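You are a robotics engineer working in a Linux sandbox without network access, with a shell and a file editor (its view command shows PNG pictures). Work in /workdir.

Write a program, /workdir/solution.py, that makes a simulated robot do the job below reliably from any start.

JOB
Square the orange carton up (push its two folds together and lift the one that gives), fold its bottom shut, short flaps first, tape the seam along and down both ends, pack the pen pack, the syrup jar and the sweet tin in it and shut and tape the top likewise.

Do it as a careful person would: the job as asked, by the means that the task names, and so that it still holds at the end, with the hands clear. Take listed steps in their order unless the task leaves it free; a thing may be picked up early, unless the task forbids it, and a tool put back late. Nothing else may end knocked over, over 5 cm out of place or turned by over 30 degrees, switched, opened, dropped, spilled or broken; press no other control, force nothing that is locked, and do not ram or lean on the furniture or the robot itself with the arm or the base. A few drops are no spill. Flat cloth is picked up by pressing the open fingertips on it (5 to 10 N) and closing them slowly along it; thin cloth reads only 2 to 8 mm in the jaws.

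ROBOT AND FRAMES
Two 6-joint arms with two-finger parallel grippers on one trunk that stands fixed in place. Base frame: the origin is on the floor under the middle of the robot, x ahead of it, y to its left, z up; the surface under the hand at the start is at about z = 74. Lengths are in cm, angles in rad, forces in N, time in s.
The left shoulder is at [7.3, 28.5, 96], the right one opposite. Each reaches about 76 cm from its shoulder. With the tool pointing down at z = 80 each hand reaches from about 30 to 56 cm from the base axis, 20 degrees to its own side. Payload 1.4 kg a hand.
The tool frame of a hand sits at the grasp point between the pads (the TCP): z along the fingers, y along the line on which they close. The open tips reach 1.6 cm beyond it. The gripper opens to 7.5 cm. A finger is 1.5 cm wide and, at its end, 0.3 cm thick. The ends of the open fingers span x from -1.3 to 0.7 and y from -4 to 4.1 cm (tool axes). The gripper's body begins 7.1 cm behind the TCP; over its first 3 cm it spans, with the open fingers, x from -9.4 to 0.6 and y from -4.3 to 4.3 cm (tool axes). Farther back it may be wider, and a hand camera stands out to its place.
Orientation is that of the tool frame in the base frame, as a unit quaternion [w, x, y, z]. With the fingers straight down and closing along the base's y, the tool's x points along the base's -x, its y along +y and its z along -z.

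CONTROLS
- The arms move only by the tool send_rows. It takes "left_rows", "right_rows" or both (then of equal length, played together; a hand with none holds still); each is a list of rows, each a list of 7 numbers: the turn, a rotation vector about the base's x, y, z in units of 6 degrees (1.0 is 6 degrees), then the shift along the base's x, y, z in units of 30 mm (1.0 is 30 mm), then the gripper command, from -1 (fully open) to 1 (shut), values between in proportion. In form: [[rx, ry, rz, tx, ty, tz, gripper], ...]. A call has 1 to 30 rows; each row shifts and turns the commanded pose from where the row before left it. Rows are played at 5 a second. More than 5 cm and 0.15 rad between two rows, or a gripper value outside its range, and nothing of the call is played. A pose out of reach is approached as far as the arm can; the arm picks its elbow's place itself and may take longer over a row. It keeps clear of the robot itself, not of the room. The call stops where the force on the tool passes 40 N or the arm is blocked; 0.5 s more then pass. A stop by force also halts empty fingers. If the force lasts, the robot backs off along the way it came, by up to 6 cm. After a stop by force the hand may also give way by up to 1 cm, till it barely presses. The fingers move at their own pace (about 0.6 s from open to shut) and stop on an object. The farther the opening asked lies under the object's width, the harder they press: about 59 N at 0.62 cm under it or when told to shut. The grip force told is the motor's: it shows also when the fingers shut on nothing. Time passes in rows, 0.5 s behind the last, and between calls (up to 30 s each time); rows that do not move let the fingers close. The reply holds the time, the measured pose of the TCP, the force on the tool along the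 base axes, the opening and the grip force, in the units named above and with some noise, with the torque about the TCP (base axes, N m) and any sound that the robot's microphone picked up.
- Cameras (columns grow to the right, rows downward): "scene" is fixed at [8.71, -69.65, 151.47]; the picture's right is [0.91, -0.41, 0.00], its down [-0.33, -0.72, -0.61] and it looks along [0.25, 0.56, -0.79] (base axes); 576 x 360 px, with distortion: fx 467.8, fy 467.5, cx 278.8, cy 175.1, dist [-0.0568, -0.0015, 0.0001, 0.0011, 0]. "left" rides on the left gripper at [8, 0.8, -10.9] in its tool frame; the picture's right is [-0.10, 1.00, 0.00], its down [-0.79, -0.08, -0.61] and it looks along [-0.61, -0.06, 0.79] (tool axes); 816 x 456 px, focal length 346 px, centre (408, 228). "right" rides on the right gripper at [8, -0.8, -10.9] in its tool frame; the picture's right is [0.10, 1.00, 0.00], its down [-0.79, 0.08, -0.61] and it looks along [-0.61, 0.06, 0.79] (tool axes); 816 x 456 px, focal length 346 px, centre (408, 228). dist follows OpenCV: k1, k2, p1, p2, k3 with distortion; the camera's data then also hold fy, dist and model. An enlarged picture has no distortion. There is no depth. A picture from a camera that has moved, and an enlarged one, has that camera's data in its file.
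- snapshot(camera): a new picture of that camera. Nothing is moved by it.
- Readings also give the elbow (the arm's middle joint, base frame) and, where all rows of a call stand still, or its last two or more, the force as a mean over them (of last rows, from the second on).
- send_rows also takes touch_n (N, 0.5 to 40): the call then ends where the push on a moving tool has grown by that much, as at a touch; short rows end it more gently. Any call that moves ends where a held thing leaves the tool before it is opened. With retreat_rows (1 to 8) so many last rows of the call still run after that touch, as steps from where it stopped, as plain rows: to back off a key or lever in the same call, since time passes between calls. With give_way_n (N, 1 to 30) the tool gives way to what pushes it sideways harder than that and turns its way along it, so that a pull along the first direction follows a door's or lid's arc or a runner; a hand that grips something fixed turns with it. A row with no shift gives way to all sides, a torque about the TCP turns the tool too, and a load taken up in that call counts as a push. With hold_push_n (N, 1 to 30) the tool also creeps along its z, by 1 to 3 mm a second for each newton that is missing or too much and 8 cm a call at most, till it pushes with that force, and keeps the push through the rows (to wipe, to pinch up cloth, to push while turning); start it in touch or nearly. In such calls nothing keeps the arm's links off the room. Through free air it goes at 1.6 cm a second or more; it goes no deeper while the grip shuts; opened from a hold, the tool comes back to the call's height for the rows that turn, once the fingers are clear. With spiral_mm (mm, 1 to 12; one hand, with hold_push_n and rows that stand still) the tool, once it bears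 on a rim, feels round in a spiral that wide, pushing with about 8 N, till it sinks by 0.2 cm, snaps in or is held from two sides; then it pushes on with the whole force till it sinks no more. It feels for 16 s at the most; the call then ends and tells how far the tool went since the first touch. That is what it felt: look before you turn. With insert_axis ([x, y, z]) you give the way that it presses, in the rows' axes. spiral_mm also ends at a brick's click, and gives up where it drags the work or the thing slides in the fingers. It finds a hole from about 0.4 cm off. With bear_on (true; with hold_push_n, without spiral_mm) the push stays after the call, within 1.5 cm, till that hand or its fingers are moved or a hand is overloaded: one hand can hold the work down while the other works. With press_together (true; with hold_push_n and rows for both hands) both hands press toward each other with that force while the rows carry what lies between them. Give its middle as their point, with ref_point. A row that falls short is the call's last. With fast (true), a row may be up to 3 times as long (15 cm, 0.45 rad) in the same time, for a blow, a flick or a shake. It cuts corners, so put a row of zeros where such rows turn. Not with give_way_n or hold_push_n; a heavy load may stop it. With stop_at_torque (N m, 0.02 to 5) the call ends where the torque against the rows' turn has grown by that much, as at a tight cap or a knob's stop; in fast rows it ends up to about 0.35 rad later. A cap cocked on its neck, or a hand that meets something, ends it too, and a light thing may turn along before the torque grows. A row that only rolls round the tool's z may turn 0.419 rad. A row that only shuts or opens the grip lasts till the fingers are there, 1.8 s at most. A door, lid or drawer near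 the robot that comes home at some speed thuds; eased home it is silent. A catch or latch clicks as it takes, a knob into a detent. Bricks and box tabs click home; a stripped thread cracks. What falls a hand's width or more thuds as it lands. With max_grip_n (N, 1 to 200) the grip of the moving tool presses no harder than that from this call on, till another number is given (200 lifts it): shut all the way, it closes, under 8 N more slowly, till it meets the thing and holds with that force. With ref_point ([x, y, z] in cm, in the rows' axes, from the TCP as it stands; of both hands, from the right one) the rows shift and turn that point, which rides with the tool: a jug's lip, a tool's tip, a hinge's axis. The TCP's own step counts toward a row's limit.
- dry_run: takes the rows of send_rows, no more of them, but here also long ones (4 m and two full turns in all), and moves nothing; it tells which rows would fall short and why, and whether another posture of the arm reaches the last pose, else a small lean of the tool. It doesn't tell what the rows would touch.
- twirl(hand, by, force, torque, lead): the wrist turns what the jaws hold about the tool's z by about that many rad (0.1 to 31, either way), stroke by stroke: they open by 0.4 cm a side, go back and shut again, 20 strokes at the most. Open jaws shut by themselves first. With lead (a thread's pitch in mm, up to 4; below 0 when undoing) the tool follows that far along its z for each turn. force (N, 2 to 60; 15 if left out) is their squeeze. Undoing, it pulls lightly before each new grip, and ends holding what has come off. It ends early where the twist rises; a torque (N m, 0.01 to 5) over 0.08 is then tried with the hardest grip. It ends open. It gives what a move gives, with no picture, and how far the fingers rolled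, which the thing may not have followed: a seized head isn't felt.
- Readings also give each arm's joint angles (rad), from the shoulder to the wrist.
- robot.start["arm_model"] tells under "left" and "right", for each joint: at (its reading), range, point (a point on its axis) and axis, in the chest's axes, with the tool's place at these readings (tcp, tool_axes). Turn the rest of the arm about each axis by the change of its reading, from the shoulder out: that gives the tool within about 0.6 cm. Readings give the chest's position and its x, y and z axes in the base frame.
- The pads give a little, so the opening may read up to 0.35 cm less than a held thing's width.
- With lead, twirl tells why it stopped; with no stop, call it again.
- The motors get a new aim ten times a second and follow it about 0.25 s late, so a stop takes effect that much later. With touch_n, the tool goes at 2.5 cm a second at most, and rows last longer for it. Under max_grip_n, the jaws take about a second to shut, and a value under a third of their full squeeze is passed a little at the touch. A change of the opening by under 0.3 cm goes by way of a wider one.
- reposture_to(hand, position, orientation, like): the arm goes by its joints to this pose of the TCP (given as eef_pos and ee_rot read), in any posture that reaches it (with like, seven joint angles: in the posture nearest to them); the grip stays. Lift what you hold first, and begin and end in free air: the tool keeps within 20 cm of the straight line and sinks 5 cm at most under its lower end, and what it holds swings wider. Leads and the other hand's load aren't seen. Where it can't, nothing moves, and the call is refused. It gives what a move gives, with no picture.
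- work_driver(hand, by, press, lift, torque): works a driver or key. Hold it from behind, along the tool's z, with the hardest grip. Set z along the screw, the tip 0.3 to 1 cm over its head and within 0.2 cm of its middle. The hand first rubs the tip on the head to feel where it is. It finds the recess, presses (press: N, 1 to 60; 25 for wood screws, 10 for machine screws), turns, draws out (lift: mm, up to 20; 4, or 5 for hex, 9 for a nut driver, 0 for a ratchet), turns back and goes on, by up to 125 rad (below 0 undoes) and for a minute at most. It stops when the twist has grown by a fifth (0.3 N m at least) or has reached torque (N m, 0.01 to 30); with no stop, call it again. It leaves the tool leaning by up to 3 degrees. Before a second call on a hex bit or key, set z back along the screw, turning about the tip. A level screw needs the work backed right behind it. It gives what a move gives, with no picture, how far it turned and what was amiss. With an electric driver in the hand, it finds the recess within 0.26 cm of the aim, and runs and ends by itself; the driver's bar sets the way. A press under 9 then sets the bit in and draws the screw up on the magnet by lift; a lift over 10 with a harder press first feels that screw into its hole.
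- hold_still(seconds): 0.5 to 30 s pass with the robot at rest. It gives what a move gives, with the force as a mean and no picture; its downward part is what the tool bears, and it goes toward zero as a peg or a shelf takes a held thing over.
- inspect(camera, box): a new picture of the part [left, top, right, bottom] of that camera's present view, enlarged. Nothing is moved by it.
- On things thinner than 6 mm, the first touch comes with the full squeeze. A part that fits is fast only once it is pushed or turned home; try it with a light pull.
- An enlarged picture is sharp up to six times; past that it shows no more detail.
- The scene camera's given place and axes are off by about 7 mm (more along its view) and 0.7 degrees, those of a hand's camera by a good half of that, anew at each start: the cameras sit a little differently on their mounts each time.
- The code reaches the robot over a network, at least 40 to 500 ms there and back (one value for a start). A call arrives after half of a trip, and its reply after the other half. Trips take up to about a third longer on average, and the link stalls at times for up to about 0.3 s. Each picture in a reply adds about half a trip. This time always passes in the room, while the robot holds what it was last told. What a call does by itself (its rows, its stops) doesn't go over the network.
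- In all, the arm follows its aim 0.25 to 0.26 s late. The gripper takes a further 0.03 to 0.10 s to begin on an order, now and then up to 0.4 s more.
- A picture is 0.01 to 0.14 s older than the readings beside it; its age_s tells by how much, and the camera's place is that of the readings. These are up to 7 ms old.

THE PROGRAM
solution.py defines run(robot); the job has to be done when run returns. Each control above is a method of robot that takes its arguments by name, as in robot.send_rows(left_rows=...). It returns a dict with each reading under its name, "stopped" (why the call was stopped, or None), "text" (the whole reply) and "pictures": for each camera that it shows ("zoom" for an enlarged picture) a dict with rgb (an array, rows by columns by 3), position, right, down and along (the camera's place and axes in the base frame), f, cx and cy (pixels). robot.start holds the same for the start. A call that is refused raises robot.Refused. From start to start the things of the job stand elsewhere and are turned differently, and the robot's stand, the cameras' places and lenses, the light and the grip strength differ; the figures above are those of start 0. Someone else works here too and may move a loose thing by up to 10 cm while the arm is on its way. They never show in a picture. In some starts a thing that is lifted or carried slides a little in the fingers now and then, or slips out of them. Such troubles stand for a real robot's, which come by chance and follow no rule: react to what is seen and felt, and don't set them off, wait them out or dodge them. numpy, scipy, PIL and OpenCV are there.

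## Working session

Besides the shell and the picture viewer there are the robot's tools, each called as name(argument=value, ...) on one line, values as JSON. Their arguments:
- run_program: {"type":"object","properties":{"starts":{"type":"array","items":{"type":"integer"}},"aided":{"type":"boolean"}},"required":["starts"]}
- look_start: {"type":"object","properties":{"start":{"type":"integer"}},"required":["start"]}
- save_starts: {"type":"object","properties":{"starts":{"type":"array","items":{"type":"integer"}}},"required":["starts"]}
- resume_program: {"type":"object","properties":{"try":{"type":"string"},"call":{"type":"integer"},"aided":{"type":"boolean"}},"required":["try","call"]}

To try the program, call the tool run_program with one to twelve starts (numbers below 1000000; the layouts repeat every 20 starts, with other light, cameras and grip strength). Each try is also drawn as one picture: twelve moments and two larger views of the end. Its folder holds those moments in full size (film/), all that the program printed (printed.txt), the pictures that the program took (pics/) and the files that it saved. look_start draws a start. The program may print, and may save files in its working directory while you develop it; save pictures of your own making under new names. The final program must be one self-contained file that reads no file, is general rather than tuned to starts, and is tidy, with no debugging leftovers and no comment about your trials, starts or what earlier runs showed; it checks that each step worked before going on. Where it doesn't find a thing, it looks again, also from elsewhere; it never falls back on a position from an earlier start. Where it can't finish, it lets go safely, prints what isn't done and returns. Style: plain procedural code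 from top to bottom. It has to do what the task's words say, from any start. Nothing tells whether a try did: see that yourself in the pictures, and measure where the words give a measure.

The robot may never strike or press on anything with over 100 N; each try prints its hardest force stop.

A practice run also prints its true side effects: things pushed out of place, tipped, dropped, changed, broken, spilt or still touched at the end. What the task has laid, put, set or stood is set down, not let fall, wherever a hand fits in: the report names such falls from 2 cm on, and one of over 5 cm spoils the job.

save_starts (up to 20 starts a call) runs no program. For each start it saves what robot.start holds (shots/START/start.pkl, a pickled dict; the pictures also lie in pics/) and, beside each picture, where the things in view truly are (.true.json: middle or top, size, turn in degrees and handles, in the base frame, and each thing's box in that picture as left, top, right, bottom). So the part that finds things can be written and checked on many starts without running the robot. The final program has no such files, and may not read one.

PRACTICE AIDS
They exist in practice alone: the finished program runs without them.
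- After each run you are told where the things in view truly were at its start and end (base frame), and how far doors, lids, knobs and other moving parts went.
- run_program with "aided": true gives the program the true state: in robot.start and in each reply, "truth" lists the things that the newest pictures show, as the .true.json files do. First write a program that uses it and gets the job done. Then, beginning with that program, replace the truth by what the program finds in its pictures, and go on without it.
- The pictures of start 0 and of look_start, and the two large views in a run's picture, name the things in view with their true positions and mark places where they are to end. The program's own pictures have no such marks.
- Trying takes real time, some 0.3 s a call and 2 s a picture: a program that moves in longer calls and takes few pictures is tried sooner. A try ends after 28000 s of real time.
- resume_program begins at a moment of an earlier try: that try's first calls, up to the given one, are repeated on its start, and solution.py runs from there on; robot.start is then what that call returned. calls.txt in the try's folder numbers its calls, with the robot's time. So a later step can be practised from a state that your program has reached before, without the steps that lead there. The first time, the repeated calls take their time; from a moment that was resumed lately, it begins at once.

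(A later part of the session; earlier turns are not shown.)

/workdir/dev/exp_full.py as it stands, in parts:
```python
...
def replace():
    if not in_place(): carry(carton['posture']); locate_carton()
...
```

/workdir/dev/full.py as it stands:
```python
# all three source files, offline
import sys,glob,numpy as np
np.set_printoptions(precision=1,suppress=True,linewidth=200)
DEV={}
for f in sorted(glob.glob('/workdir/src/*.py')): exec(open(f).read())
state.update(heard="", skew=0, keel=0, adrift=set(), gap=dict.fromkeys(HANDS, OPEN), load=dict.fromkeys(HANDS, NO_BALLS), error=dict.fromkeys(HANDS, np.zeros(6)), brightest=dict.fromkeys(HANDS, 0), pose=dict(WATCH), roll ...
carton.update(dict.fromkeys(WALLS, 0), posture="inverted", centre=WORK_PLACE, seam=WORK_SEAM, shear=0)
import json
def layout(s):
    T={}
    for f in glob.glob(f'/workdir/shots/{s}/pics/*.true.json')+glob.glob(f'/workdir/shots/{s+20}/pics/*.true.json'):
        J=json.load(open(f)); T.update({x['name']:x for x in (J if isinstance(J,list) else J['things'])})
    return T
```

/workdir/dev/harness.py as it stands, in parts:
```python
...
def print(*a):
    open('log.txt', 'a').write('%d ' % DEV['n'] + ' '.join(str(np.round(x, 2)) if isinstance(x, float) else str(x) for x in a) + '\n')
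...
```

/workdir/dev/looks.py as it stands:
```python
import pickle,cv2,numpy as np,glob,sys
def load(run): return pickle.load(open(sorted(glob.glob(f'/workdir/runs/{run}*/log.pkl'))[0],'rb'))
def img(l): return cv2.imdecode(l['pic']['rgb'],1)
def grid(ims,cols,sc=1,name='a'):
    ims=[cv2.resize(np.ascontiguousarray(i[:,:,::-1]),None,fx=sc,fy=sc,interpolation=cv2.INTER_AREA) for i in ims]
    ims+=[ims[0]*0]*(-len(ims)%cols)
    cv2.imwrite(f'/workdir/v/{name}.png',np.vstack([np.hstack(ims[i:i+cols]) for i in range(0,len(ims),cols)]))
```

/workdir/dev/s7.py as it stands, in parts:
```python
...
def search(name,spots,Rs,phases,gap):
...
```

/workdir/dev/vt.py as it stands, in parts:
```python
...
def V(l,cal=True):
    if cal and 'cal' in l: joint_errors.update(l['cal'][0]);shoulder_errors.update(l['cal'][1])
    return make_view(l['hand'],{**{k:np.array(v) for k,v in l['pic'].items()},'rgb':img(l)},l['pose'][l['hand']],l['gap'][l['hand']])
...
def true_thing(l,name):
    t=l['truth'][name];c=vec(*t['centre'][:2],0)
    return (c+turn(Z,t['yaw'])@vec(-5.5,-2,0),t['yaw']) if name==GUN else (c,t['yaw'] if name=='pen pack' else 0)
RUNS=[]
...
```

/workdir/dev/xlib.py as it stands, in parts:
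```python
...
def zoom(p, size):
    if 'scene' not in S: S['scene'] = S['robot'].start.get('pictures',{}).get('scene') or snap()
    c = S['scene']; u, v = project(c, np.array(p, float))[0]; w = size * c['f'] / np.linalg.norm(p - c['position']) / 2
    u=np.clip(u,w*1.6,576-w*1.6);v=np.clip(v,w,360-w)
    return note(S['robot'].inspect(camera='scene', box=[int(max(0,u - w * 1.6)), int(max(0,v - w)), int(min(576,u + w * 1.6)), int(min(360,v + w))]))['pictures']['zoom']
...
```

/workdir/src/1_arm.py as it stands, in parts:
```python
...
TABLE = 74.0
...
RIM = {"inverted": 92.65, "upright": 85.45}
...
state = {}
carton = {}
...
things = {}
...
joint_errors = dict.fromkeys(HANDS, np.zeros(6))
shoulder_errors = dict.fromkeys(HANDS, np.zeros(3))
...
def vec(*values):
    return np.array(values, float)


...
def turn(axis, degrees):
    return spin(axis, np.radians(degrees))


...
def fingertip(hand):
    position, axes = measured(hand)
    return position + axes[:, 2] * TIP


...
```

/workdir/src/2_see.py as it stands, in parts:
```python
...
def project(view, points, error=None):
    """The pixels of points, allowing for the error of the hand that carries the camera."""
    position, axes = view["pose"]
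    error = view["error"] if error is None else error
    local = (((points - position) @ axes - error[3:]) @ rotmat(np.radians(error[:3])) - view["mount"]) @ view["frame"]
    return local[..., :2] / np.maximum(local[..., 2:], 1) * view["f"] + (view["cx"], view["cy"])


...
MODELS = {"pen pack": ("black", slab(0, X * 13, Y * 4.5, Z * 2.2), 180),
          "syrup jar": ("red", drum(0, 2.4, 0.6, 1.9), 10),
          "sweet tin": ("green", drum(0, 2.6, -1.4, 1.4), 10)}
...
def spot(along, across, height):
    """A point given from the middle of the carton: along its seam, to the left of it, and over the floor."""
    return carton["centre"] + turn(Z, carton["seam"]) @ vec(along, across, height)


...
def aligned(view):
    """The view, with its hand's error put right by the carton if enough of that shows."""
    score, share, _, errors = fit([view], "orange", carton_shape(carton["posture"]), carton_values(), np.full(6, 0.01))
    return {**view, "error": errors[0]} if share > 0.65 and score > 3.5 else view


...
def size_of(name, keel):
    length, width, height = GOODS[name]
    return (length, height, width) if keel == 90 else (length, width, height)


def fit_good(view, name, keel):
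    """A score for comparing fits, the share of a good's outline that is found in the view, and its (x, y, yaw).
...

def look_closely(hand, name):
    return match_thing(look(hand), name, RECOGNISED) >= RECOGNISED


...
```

```bash
cd /workdir; for s in 60 64 66 78; do echo "## $s"; awk '/KEEL /,/== 10/' runs/090_start$s/log.txt | grep -vE "upr|!" | sed -E 's/\[[-0-9., ]+\] [-0-9.]+//; s/Trouble while.*: /TR /; s/grip [a-z]+ /G/' | cut -c1-45 | tr '\n' '|' | cut -c1-1500; echo; done; echo; for s in 65 71 72 75 76 77 79; do awk '/== 9/,/== 10/' runs/090_start$s/log.txt | grep -vE "upr|!" | awk '/floor/{f=1;next} f{printf "%s ",$0; if($3!="NOT"){f=0;printf "| "}}' | sed -E 's/[0-9]{3} //g'; echo; done
```

```text
## 60
267 KEEL sweet tin|267 KEEL merit 1|269 tin 58,19 .95 E0.2|272 Gtin 5.04|280 tin 60,19 .89 k90 E0.9 T86|280 == 9 499s 14:34:34|282 tin 60,18 .89 k90 E0.7 T86|285 Gtin 2.76|289 floor -0.2 0|296 tin 50,1 .73 k90 E1.2 T87|298 pen 46,20,1 .85 E0.2|301 Gpack 4.44|305 floor 0.23 0|312 pen 41,-3,-25 .91 E0.9|314 jar 30,21 .94 E0.2|317 Gjar 4.68|321 floor 0.03 0|328 jar 44,3 .93 E0.7|328 == 10 597s 14:36:27|

## 64
260 KEEL syrup jar|260 KEEL merit 1|262 jar 49,17 .95 E0.2|265 Gjar 4.66|273 jar 51,17 .71 k90 E0.6 T88|275 jar NOT .00  T88 |277 jar NOT .00  T88 |279 jar NOT .62 k180  T88 |279 == 9 494s 14:34:29|281 tin 55,23 .95 E0.7|284 Gtin 5.06|288 floor 0.17 0|295 tin 51,1 .56 E1.8|297 pen 41,23,1 .77 E0.1|299 pen 41,23,1 .80 E0.1|302 Gpack 4.44|306 floor 0.11 0|313 pen 41,-2,-23 .76 E1.0|315 jar 52,16 .56 k180 E1.2 T88|317 jar 52,16 .57 k180 E1.2 T88|320 Gjar 3.81|324 floor -0.5 0|331 jar NOT .51 k180  T88 |333 jar 45,5 .60 k180 E0.9 T88|333 == 10 597s 14:36:26|

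## 66
269 KEEL sweet tin|269 KEEL merit 1|271 tin 58,21 .95 E0.2|274 Gtin 5.03|282 tin 58,21 .89 k90 E0.7 T86|282 == 9 571s 14:36:08|284 tin 58,21 .90 k90 E0.5 T86|287 Gtin 2.75|291 floor -0.32 0|298 tin 49,2 .58 k90 E0.7 T87|300 pen 42,20,1 .82 E0.2|303 Gpack 4.44|307 floor -0.0 0|314 pen NOT .43 |316 pen NOT .42 |318 pen 43,-3,-22 .65 E1.5|320 jar 30,21 .95 E0.2|323 Gjar 4.67|327 floor -0.34 0|334 jar 44,5 .93 E0.9|334 == 10 681s 14:38:04|

## 78
246 KEEL syrup jar|246 KEEL merit 1|248 jar 56,32 .95 E0.1|251 Gjar 4.68|258 jar 55,33 .70 k90 E0.8 T88|260 jar NOT .00  T88 |262 jar NOT .60 k90  T88 |264 jar NOT .00  T88 |264 == 9 514s 14:34:54|266 tin 45,18 .96 E0.9|268 tin 45,18 .95 E0.9|271 Gtin 5.05|275 floor 0.46 0|282 tin 51,1 .59 E2.2|284 clamp 15.42|285 held 15.48|291 pen 40,32,-0 .79 E0.2|294 Gpack 4.44|298 floor 0.61 0|305 pen 42,-3,-26 .88 E1.5|307 jar 56,33 .58 k180 E1.2 T88|309 jar NOT .48 k90  T88 |311 jar 55,33 .55 E0.3 T88|313 jar NOT .35 k90  T88 |315 jar NOT .43 k180  T88 |317 jar NOT .00  T88 |319 jar 56,32 .53 k180 E1.2 T88|321 jar NOT .46  T88 |323 jar 56,34 .64 k90 E1.5 T88|325 jar NOT .00  T88 |327 jar NOT .50 k90  T88 |329 jar NOT .00  T88 |331 jar NOT .44  T88 |333 jar 55,33 .58 E0.2 T88|335 jar NOT .58 k90  T88 |337 jar NOT .41  T88 |339 jar NOT .00  T88 |339 TR the syrup jar is not where it was seen|340 trouble  [41.   1.2] se-29 sh-3 fa-1 ne-2|349 jar NOT .00  T88 |351 jar NOT .00  T88 |353 jar NOT .00  T88 |355 jar 55,33 .55 E0.1 T88|357 jar NOT .35 k90  T88 |359 jar NOT .39  T88 |361 jar NOT .00  T88 |363 jar 56,32 .53 k180 E1.4 T88|365 jar 56,31 .56 k180 E1.8 T88|368 Gjar 0.0|368 TR the fingers missed the syrup jar.|369 trouble  [41.   1.2] se-29 sh-3 fa-1 ne-2|378 jar NOT .00  T88 |380 jar NOT .28 k180  T88 |382 jar NOT .00  T88 |384 jar 51,35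 .62 k90 E1.8 T88|386 jar NOT .38 k90  T88 |388 jar NOT .42  T88 |390 jar NOT .00  T88 |392 jar NOT .43  T88 |394 jar NOT .52  T88 |396 jar NOT .42 k90


tin 51,0 .55 E2.1 | pen NOT .41  pen NOT .44  pen 43,-3,-25 .66 E1.4 | jar 45,4 .93 E0.8 | 
tin 50,0 .58 E2.1 | pen 42,-3,-27 .89 E0.9 | jar 45,4 .93 E1.0 | 
tin 50,1 .58 E2.5 | pen 40,-1,-27 .93 E0.2 | jar 44,5 .93 E1.2 | 
tin 50,1 .56 E2.0 | pen 41,-2,-28 .84 E0.8 | jar 44,4 .93 E0.9 | 
tin 50,0 .56 E2.5 | pen NOT .52  pen NOT .51  pen 43,-3,-28 .70 E1.6 | jar 45,5 .88 E0.9 T6 | 
tin 51,0 .58 E2.3 | pen 40,-1,-28 .73 E1.1 | jar 44,5 .93 E0.9 | 
tin NOT .39  tin NOT .45  tin 51,0 .52 E2.7 | pen NOT .43  pen NOT .34  pen 42,-4,-27 .65 E1.4 | jar 44,4 .93 E0.9 | 
```

```bash
cd /workdir && cat > /tmp/a.py <<'E'
from vt import *
ims=[]
def add(r,l,name,keel=0):
    carton.update(l['carton']);things.clear();things.update(l['things']);v=V(l)
    if l['kind']!='look_closely': v=aligned(v)
    _,s,val=fit_good(v,name,keel);im=v['rgb'].copy()
    if val is not None:
        part=MODELS[name][1]@turn(X,keel).T+Z*size_of(name,keel)[2]/2
        cv2.polylines(im,[cv2.convexHull(np.int32(project(v,part@turn(Z,val[2]).T+vec(*val[:2],TABLE))))],True,(0,255,255),1)
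    cv2.putText(im,f"{r} {l['n']} {name} {s:.2f}",(5,440),0,1,(255,0,255),2);ims.append(im)
for l in load('090_start61')['looks']:
    if l['hand']=='left' and l['n'] in (276,280,298,314): add('61',l,{276:'syrup jar',280:'syrup jar',298:'sweet tin',314:'pen pack'}[l['n']],90*(l['n']<290))
for r in ('65','79'):
    L=[l for l in load('090_start'+r)['looks'] if l['kind']=='look_closely' and l['hand']=='left' and l['pose']['left'][0][2]>92]
    add(r,L[-1],L[-1]['name'])
grid(ims,3,.6)
E
./py /tmp/a.py
```

```text
(no output)
```

View /workdir/v/a.png

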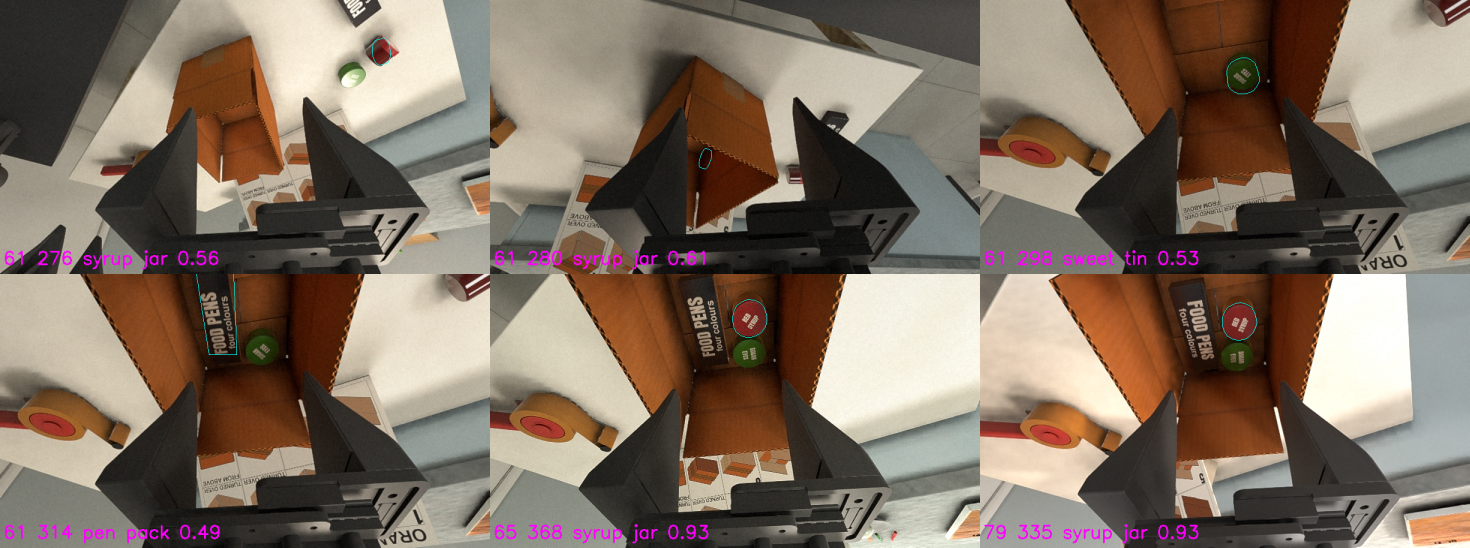

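```bash
cd /workdir; awk '$1>=398 && $1<=645' runs/090_start78/log.txt | grep -v '!' | sed -E 's/Trouble while.*: /TR /; s/  +/ /g' | cut -c1-110 | tr '\n' '|' | cut -c1-4200; echo; ls runs/090_start78/pics | grep zoom | grep png | head -8 | tr '\n' ' '; echo; grep -h "get down behind" runs/0{79,8,9}*/log.txt -l | tr '\n' ' '
```

```text
398 jar NOT .48 T88 [50.7, 33.6, 76.4] 180.0|400 jar NOT .00 T88 [50.7, 33.6, 76.4] 180.0|402 jar 51,34 .53 E0.7 T88|404 jar 52,34 .62 k180 E1.1 T88|406 jar 52,34 .58 k180 E1.0 T88|409 grip syrup jar 3.91|413 floor -0.33 0|418 upr [42.2 2.9] se-31 sh-2 le-23 up0.94 E[0.3 0.8] -1 0|420 jar 45,4 .59 k180 E1.4 T88|420 == 10 776s 14:40:14|422 clamp 15.44|423 held 15.54|427 upr [41.1 1.5] se-26 sh-3 le-2 ri1 up0.94 E[0.3 0.3] 0 -1|431 sight l 0.65 [ 0.4 0.1 -0.1]|453 folded -2/2 1/3 4/5 6/6 10/7t 16/8 21/9 26/10 31/10 33/10t 35/10t 37/10t 43/10t 46/10t 51/10t 54/10t 57/10|456 sight l 0.85 [-0.9 0. -0. ]|456 edge -0.3 0.59|457 TR the fingers did not get down behind the near flap.|458 trouble [39.9 2.2] se-27 sh-2 fa-2 ne74 le1 ri-1 l [-8.6 1.6 -0.9] F[ 3.3 2.2 15.4] r [9.7 0.5 5.1] F[-2.7|465 upr [40.2 2.6] se-27 sh-3 ne48 le-3 ri-1 up0.94 E[0.5 0.4] 0 -0 n41|469 sight l 0.65 [ 0.4 -0.7 -0. ]|489 folded 4/1 11/1 17/2 22/3 25/4 29/6 33/7 36/8t 39/9t 43/10t 51/10t 53/10t 57/10t 60/10t 65/10t 69/10t 75/1|492 sight l 0.77 [-1.7 -0.8 0. ]|492 edge -0.95 0.5|493 TR the fingers did not get down behind the near flap.|494 trouble [38. 3.] se-26 sh-2 fa-3 ne73 ri-1 l [-9.4 0.9 -0.6] F[ 4.1 2.6 15.7] r [9.1 0.3 5. ] F[-2.8 -1.6 |501 upr [39. 3.3] se-27 sh-3 ne48 le-3 ri-1 up0.94 E[0.5 0.5] -0 -0 n41|503 clamp 15.46|504 held 15.55|508 upr [40.8 1.5] se-26 sh-3 ne48 le-3 ri-2 up0.95 E[0.3 0.4] -0 -0 n41|512 sight l 0.66 [ 0.4 -0.7 0. ]|532 folded 2/1 9/1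 16/2 21/3 24/4 28/6 32/7 36/8 38/10t 41/10t 45/10t 52/10t 55/10t 57/10t 60/10t 65/10t 67/10|535 sight l 0.84 [-0.8 -0.3 0.1]|535 edge -0.25 0.56|537 pinched 2.11 1.78 5.9|545 upr [40.8 1.9] se-28 sh-3 ne90 le-4 ri-1 up0.94 E[0.5 0.4] -0 -0 n30|549 sight r 0.86 [-0.2 0.6 0.2]|564 folded -3/2 5/2 10/3 16/4 22/5 23/7 29/8 39/7 54/6 64/6 74/6 81/6 88/7|567 sight r 0.52 [-0.5 0.9 -0.1]|567 edge 0.35 0.43|569 pinched 2.36 1.06 23.0|577 upr [40.3 2.3] se-33 sh-3 fa90 ne90 le-8 up0.97 E[0.2 0.6] -0 -0 n30 f94|605 folded -1/2 1/3 2/5 3/7 4/9 5/11 6/13 7/14 7/16 8/16 8/16 8/16 8/16 8/16 8/16 8/16 8/16 9/16 9/16 9/16 9/1|606 TR the left flap stuck.|607 trouble [40.2 2.4] se-32 sh-2 fa94 ne30 le2 ri4 l [-0.4 11. 10.5] F[-3. -2.7 -1.8] r [ 0.1 -7.9 -1.2] F[ 0|614 upr [41. 3.2] se-33 sh-2 fa90 ne90 le-20 up0.97 E[0.3 1. ] -1 0 n30 f94|642 folded 1/1 1/3 2/5 3/7 4/9 6/11 6/13 7/14 8/16 8/16 8/16 9/16 8/16 8/16 8/16 8/16 8/16 9/16 9/16 9/16 9/16|643 TR the left flap stuck.|644 trouble [40.8 3.3] se-32 sh-2 fa94 ne30 le2 ri4 l [-0.2 11.2 10.4] F[-3.1 -3.9 -2. ] r [ 0.2 -8. -1.2] F[ |

1010_zoom.png 1048_zoom.png 1085_zoom.png 1123_zoom.png 1160_zoom.png 1198_zoom.png 388_zoom.png 418_zoom.png 
runs/079_start44/log.txt runs/079_start46/log.txt runs/083_start46/log.txt runs/083_start51/log.txt runs/090_start78/log.txt 
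```

```bash
cd /workdir; cat > dev/creases.py <<'E'
import glob,re,sys
for d in sorted(x for a in sys.argv[1:] for x in glob.glob('/workdir/runs/%s*/log.txt'%a)):
    out=[];cur=None;sh='?'
    for l in open(d):
        n,t=l.strip().split(None,1)
        if t.startswith('== 10'): out.append('TOP')
        if t.startswith('folded'):
            f=t.split()[1:];cur=f"n{len(f)}f{max(int(x.split('/')[1].rstrip('t')) for x in f)}";crease=False
        elif cur and t.startswith('edge'): cur+=' e'+t.split()[1];crease=True
        elif cur and t.startswith('pinched'): cur+=' p'+'/'.join('%.1f'%float(x) for x in t.split()[1:3])+'/%.0f'%float(t.split()[3])
        elif cur and t.startswith('Trouble'): cur+=' X'
        elif cur and re.match('upr|inv',t):
            m=re.search(r'\] -?\d+ -?\d+(.*)',t.split('E')[-1])
            if crease: out.append(cur+(m.group(1) if m and 'E' in t else ''))
            cur=None
    print(d.split('/')[-2].replace('start',''),' | '.join(out[:8]))
E
python3 dev/creases.py 083 090; cat > /tmp/a.py <<'E'
from full import *
from looks import *
D=load('090_start78');L=[l for l in D['looks'] if l['n'] in (456,535,545) and l['hand']=='left']
carton.update(L[1]['carton']);joint_errors.update(L[1]['cal'][0]);shoulder_errors.update(L[1]['cal'][1])
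for r in D['log']:
    if 535<=r['n']<=540 and 'left_eef_pos' in r:
        state['reply']=r;print(r['n'],(fingertip('left')-spot(0,0,RIM['upright']))@turn(Z,carton['seam']),r['left_finger_gap'],vec(*r['left_ft_force'])@turn(Z,carton['seam']),str(r.get('stopped'))[:50])
z=sorted(glob.glob('runs/090_start78/pics/*zoom.png'),key=lambda f:int(f.split('/')[-1].split('_')[0]))[2:5]
grid([img(l) for l in L][:3]+[cv2.resize(cv2.imread(f)[...,::-1],(816,456)) for f in z],3,.6)
E
./py /tmp/a.py
```

```text
083_21 n15f10 e-1.55 p3.4/0.9/27 n91 | n11f7 e0.15 p2.9/1.6/10 n91 f93 | TOP | n19f10 e0.65 p2.9/1.0/5 n91 | n12f7 e-0.3 p2.8/1.2/22 n91 f95
083_25 n15f10 e-0.55 p3.3/1.4/3 n89 | n12f7 e-0.05 p2.5/1.3/17 n88 f92 | TOP | n16f10 e0.1 p3.1/1.3/4 n89 | n13f7 e-0.3 p2.5/1.2/16 n88 f93
083_44 n17f10 e-0.3 p3.1/0.8/32 n93 | n12f7 e-0.05 p3.3/1.3/25 n93 f96 | TOP | n19f10 e-0.55 p2.8/0.8/22 n93 | n12f7 e-0.05 p3.1/1.6/21 n92 f95
083_46 n17f10 e-0.35 p3.1/1.4/3 n88 | n12f7 e0.2 p2.9/1.3/16 n88 f92 | TOP | n21f10 e-0.0 X n38 | n21f10 e-0.2 p2.8/1.1/4 n89 | n12f7 e-0.35 p2.6/1.2/22 n88 f94
083_51 n17f10 e-1.4 p3.2/0.8/30 n91 | n12f7 e-0.15 p2.6/1.3/18 n90 f92 | TOP | n26f10 e-0.65 X n41 | n23f10 e-0.35 X n42 | n22f10 e0.15 p2.6/1.0/4 n89 | n12f7 e0.2 p2.6/1.2/19 n89 f92
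083_52 n16f10 e0.3 p3.1/0.8/32 n90 | n11f7 e-0.95 p2.6/1.2/18 n90 f96 | TOP | n16f10 e0.9 p2.8/1.2/4 n88 | n12f7 e-1.35 p3.0/1.2/19 n88 f93
083_55 n17f10 e-0.9 p3.1/1.2/3 n88 | n11f7 e0.45 p3.3/1.5/19 n88 f92 | TOP | n17f10 e-0.35 p3.0/0.9/15 n89 | n12f7 e-0.3 p3.7/1.2/22 n89 f93
083_56 n15f10 e-1.6 p3.1/1.0/3 n90 | n12f7 e-0.3 p2.7/1.4/14 n90 f92 | TOP | n19f10 e-0.0 p2.5/1.3/3 n90 | n12f7 e-0.3 p2.2/1.5/15 n90 f90
083_57 n16f10 e-1.05 p3.3/0.8/27 n92 | n12f7 e0.25 p2.8/1.3/19 n92 f94 | TOP | n18f10 e0.55 p2.7/0.8/12 n91 | n12f7 e0.1 p3.2/1.6/22 n91 f92
083_58 n16f10 e-1.5 p3.1/0.8/24 n92 | n12f7 e0.25 p2.7/1.3/22 n91 f93 | TOP | n21f10 e-0.25 p2.7/0.7/31 n91 | n12f7 e0.1 p2.7/1.5/22 n91 f90
090_60 n16f10 e-1.7 p3.2/1.1/5 n88 | n12f7 e-0.25 p2.9/1.4/20 n88 f93 | TOP | n17f10 e-0.85 p2.8/1.2/3 n88 | n12f8 e-0.45 p2.5/3.5/20 X n88 f85 | n10f1 e0.05 p3.3/3.8/20 X n88 f92 | n10f2 e0.1 p2.8/4.5/21 X n88 f92 | n10f1 e0.15 p2.9/4.3/22 X n88 f92
090_61 n16f10 e-1.4 p3.0/0.9/12 n90 | n12f8 e0.45 p3.0/1.4/20 n89 f92 | TOP | n19f10 e-1.7 p2.6/0.9/4 n90 | n12f7 e-0.05 p2.7/1.1/22 n89 f93
090_64 n17f10 e-0.35 p3.1/0.8/20 n91 | n12f7 e0.25 p2.6/1.2/23 n91 f94 | TOP | n17f10 e0.65 p2.9/0.8/21 n91 | n12f7 e-0.05 p2.7/1.5/24 n91 f92
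090_65 n16f10 e-0.15 p3.2/0.9/16 n89 | n12f8 e0.1 p3.2/1.4/23 n89 f93 | TOP | n19f10 e-0.8 p3.1/1.2/3 n88 | n12f8 e-0.65 p2.9/1.3/9 n88 f91
090_66 n18f10 e-0.8 p3.1/0.8/33 n90 | n12f8 e0.15 p3.1/1.5/8 n90 f92 | TOP | n22f10 e-0.0 p2.7/1.3/4 n88 | n12f8 e-0.3 p2.7/3.7/24 X n88 f85 | n10f1 e0.45 p2.8/4.4/22 X n88 f93 | n10f1 e0.15 p2.7/4.4/21 X n88 f93 | n10f1 e0.6 p3.5/3.9/22 X n88 f92
090_71 n16f10 e-1.05 p3.2/0.9/11 n90 | n11f7 e0.85 p2.8/1.3/20 n90 f93 | TOP | n18f10 e0.3 p2.6/0.8/34 n92 | n12f7 e-0.3 p2.7/1.3/22 n91 f92
090_72 n17f10 e-1.3 p3.2/1.3/4 n88 | n12f7 e0.85 p3.5/1.4/16 n88 f94 | TOP | n17f10 e-0.65 p2.9/1.0/4 n89 | n12f6 e-0.05 p3.0/1.4/6 n89 f92
090_75 n17f10 e-0.6 p3.1/0.8/31 n90 | n12f7 e-0.25 p2.8/1.4/18 n90 f91 | TOP | n18f10 e-0.3 p2.7/0.9/4 n89 | n12f7 e-0.2 p2.8/1.2/16 n89 f92
090_76 n17f10 e-2.0 p3.0/1.0/3 n89 | n12f7 e0.6 p2.6/1.3/24 n89 f92 | TOP | n16f10 e0.1 p2.9/0.9/7 n90 | n12f8 e-0.25 p2.5/1.1/23 n90 f94
090_77 n17f10 e-1.05 p3.3/0.9/20 n91 | n11f8 e-0.0 p3.0/1.3/23 n91 f94 | TOP | n18f10 e0.75 p2.8/0.7/36 n92 | n11f7 e-0.25 p3.0/1.4/21 n92 f92
090_78 n16f10 e-1.65 p3.1/0.9/18 n93 | n11f8 e0.6 p3.1/1.3/24 n92 f95 | TOP | n21f10 e-0.3 X n41 | n19f10 e-0.95 X n41 | n19f10 e-0.25 p2.1/1.8/6 n30 | n13f8 e0.35 p2.4/1.1/23 n30 f94
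090_79 n17f10 e-2.25 p3.2/1.1/7 n89 | n12f7 e0.3 p2.9/1.3/21 n89 f93 | TOP | n18f10 e-0.4 p2.7/0.8/38 n91 | n11f7 e-0.15 p3.0/1.3/16 n91 f92
536 [-9.7  2.  -2.5] 7.5 [0.9 1.7 5.1] None
537 [-11.2   1.8  -0.4] 1.78 [-1.2 -1.7 20.6] None
538 [-10.2   1.6  -2. ] 7.49 [4.7 0.4 2.5] None
539 [-11.2   1.5   8.9] 7.48 [ 2.5 -0.3  0.3] None
540 [-11.2   1.6   8.9] 7.48 [ 1.1 -0.8  0.3] None
```

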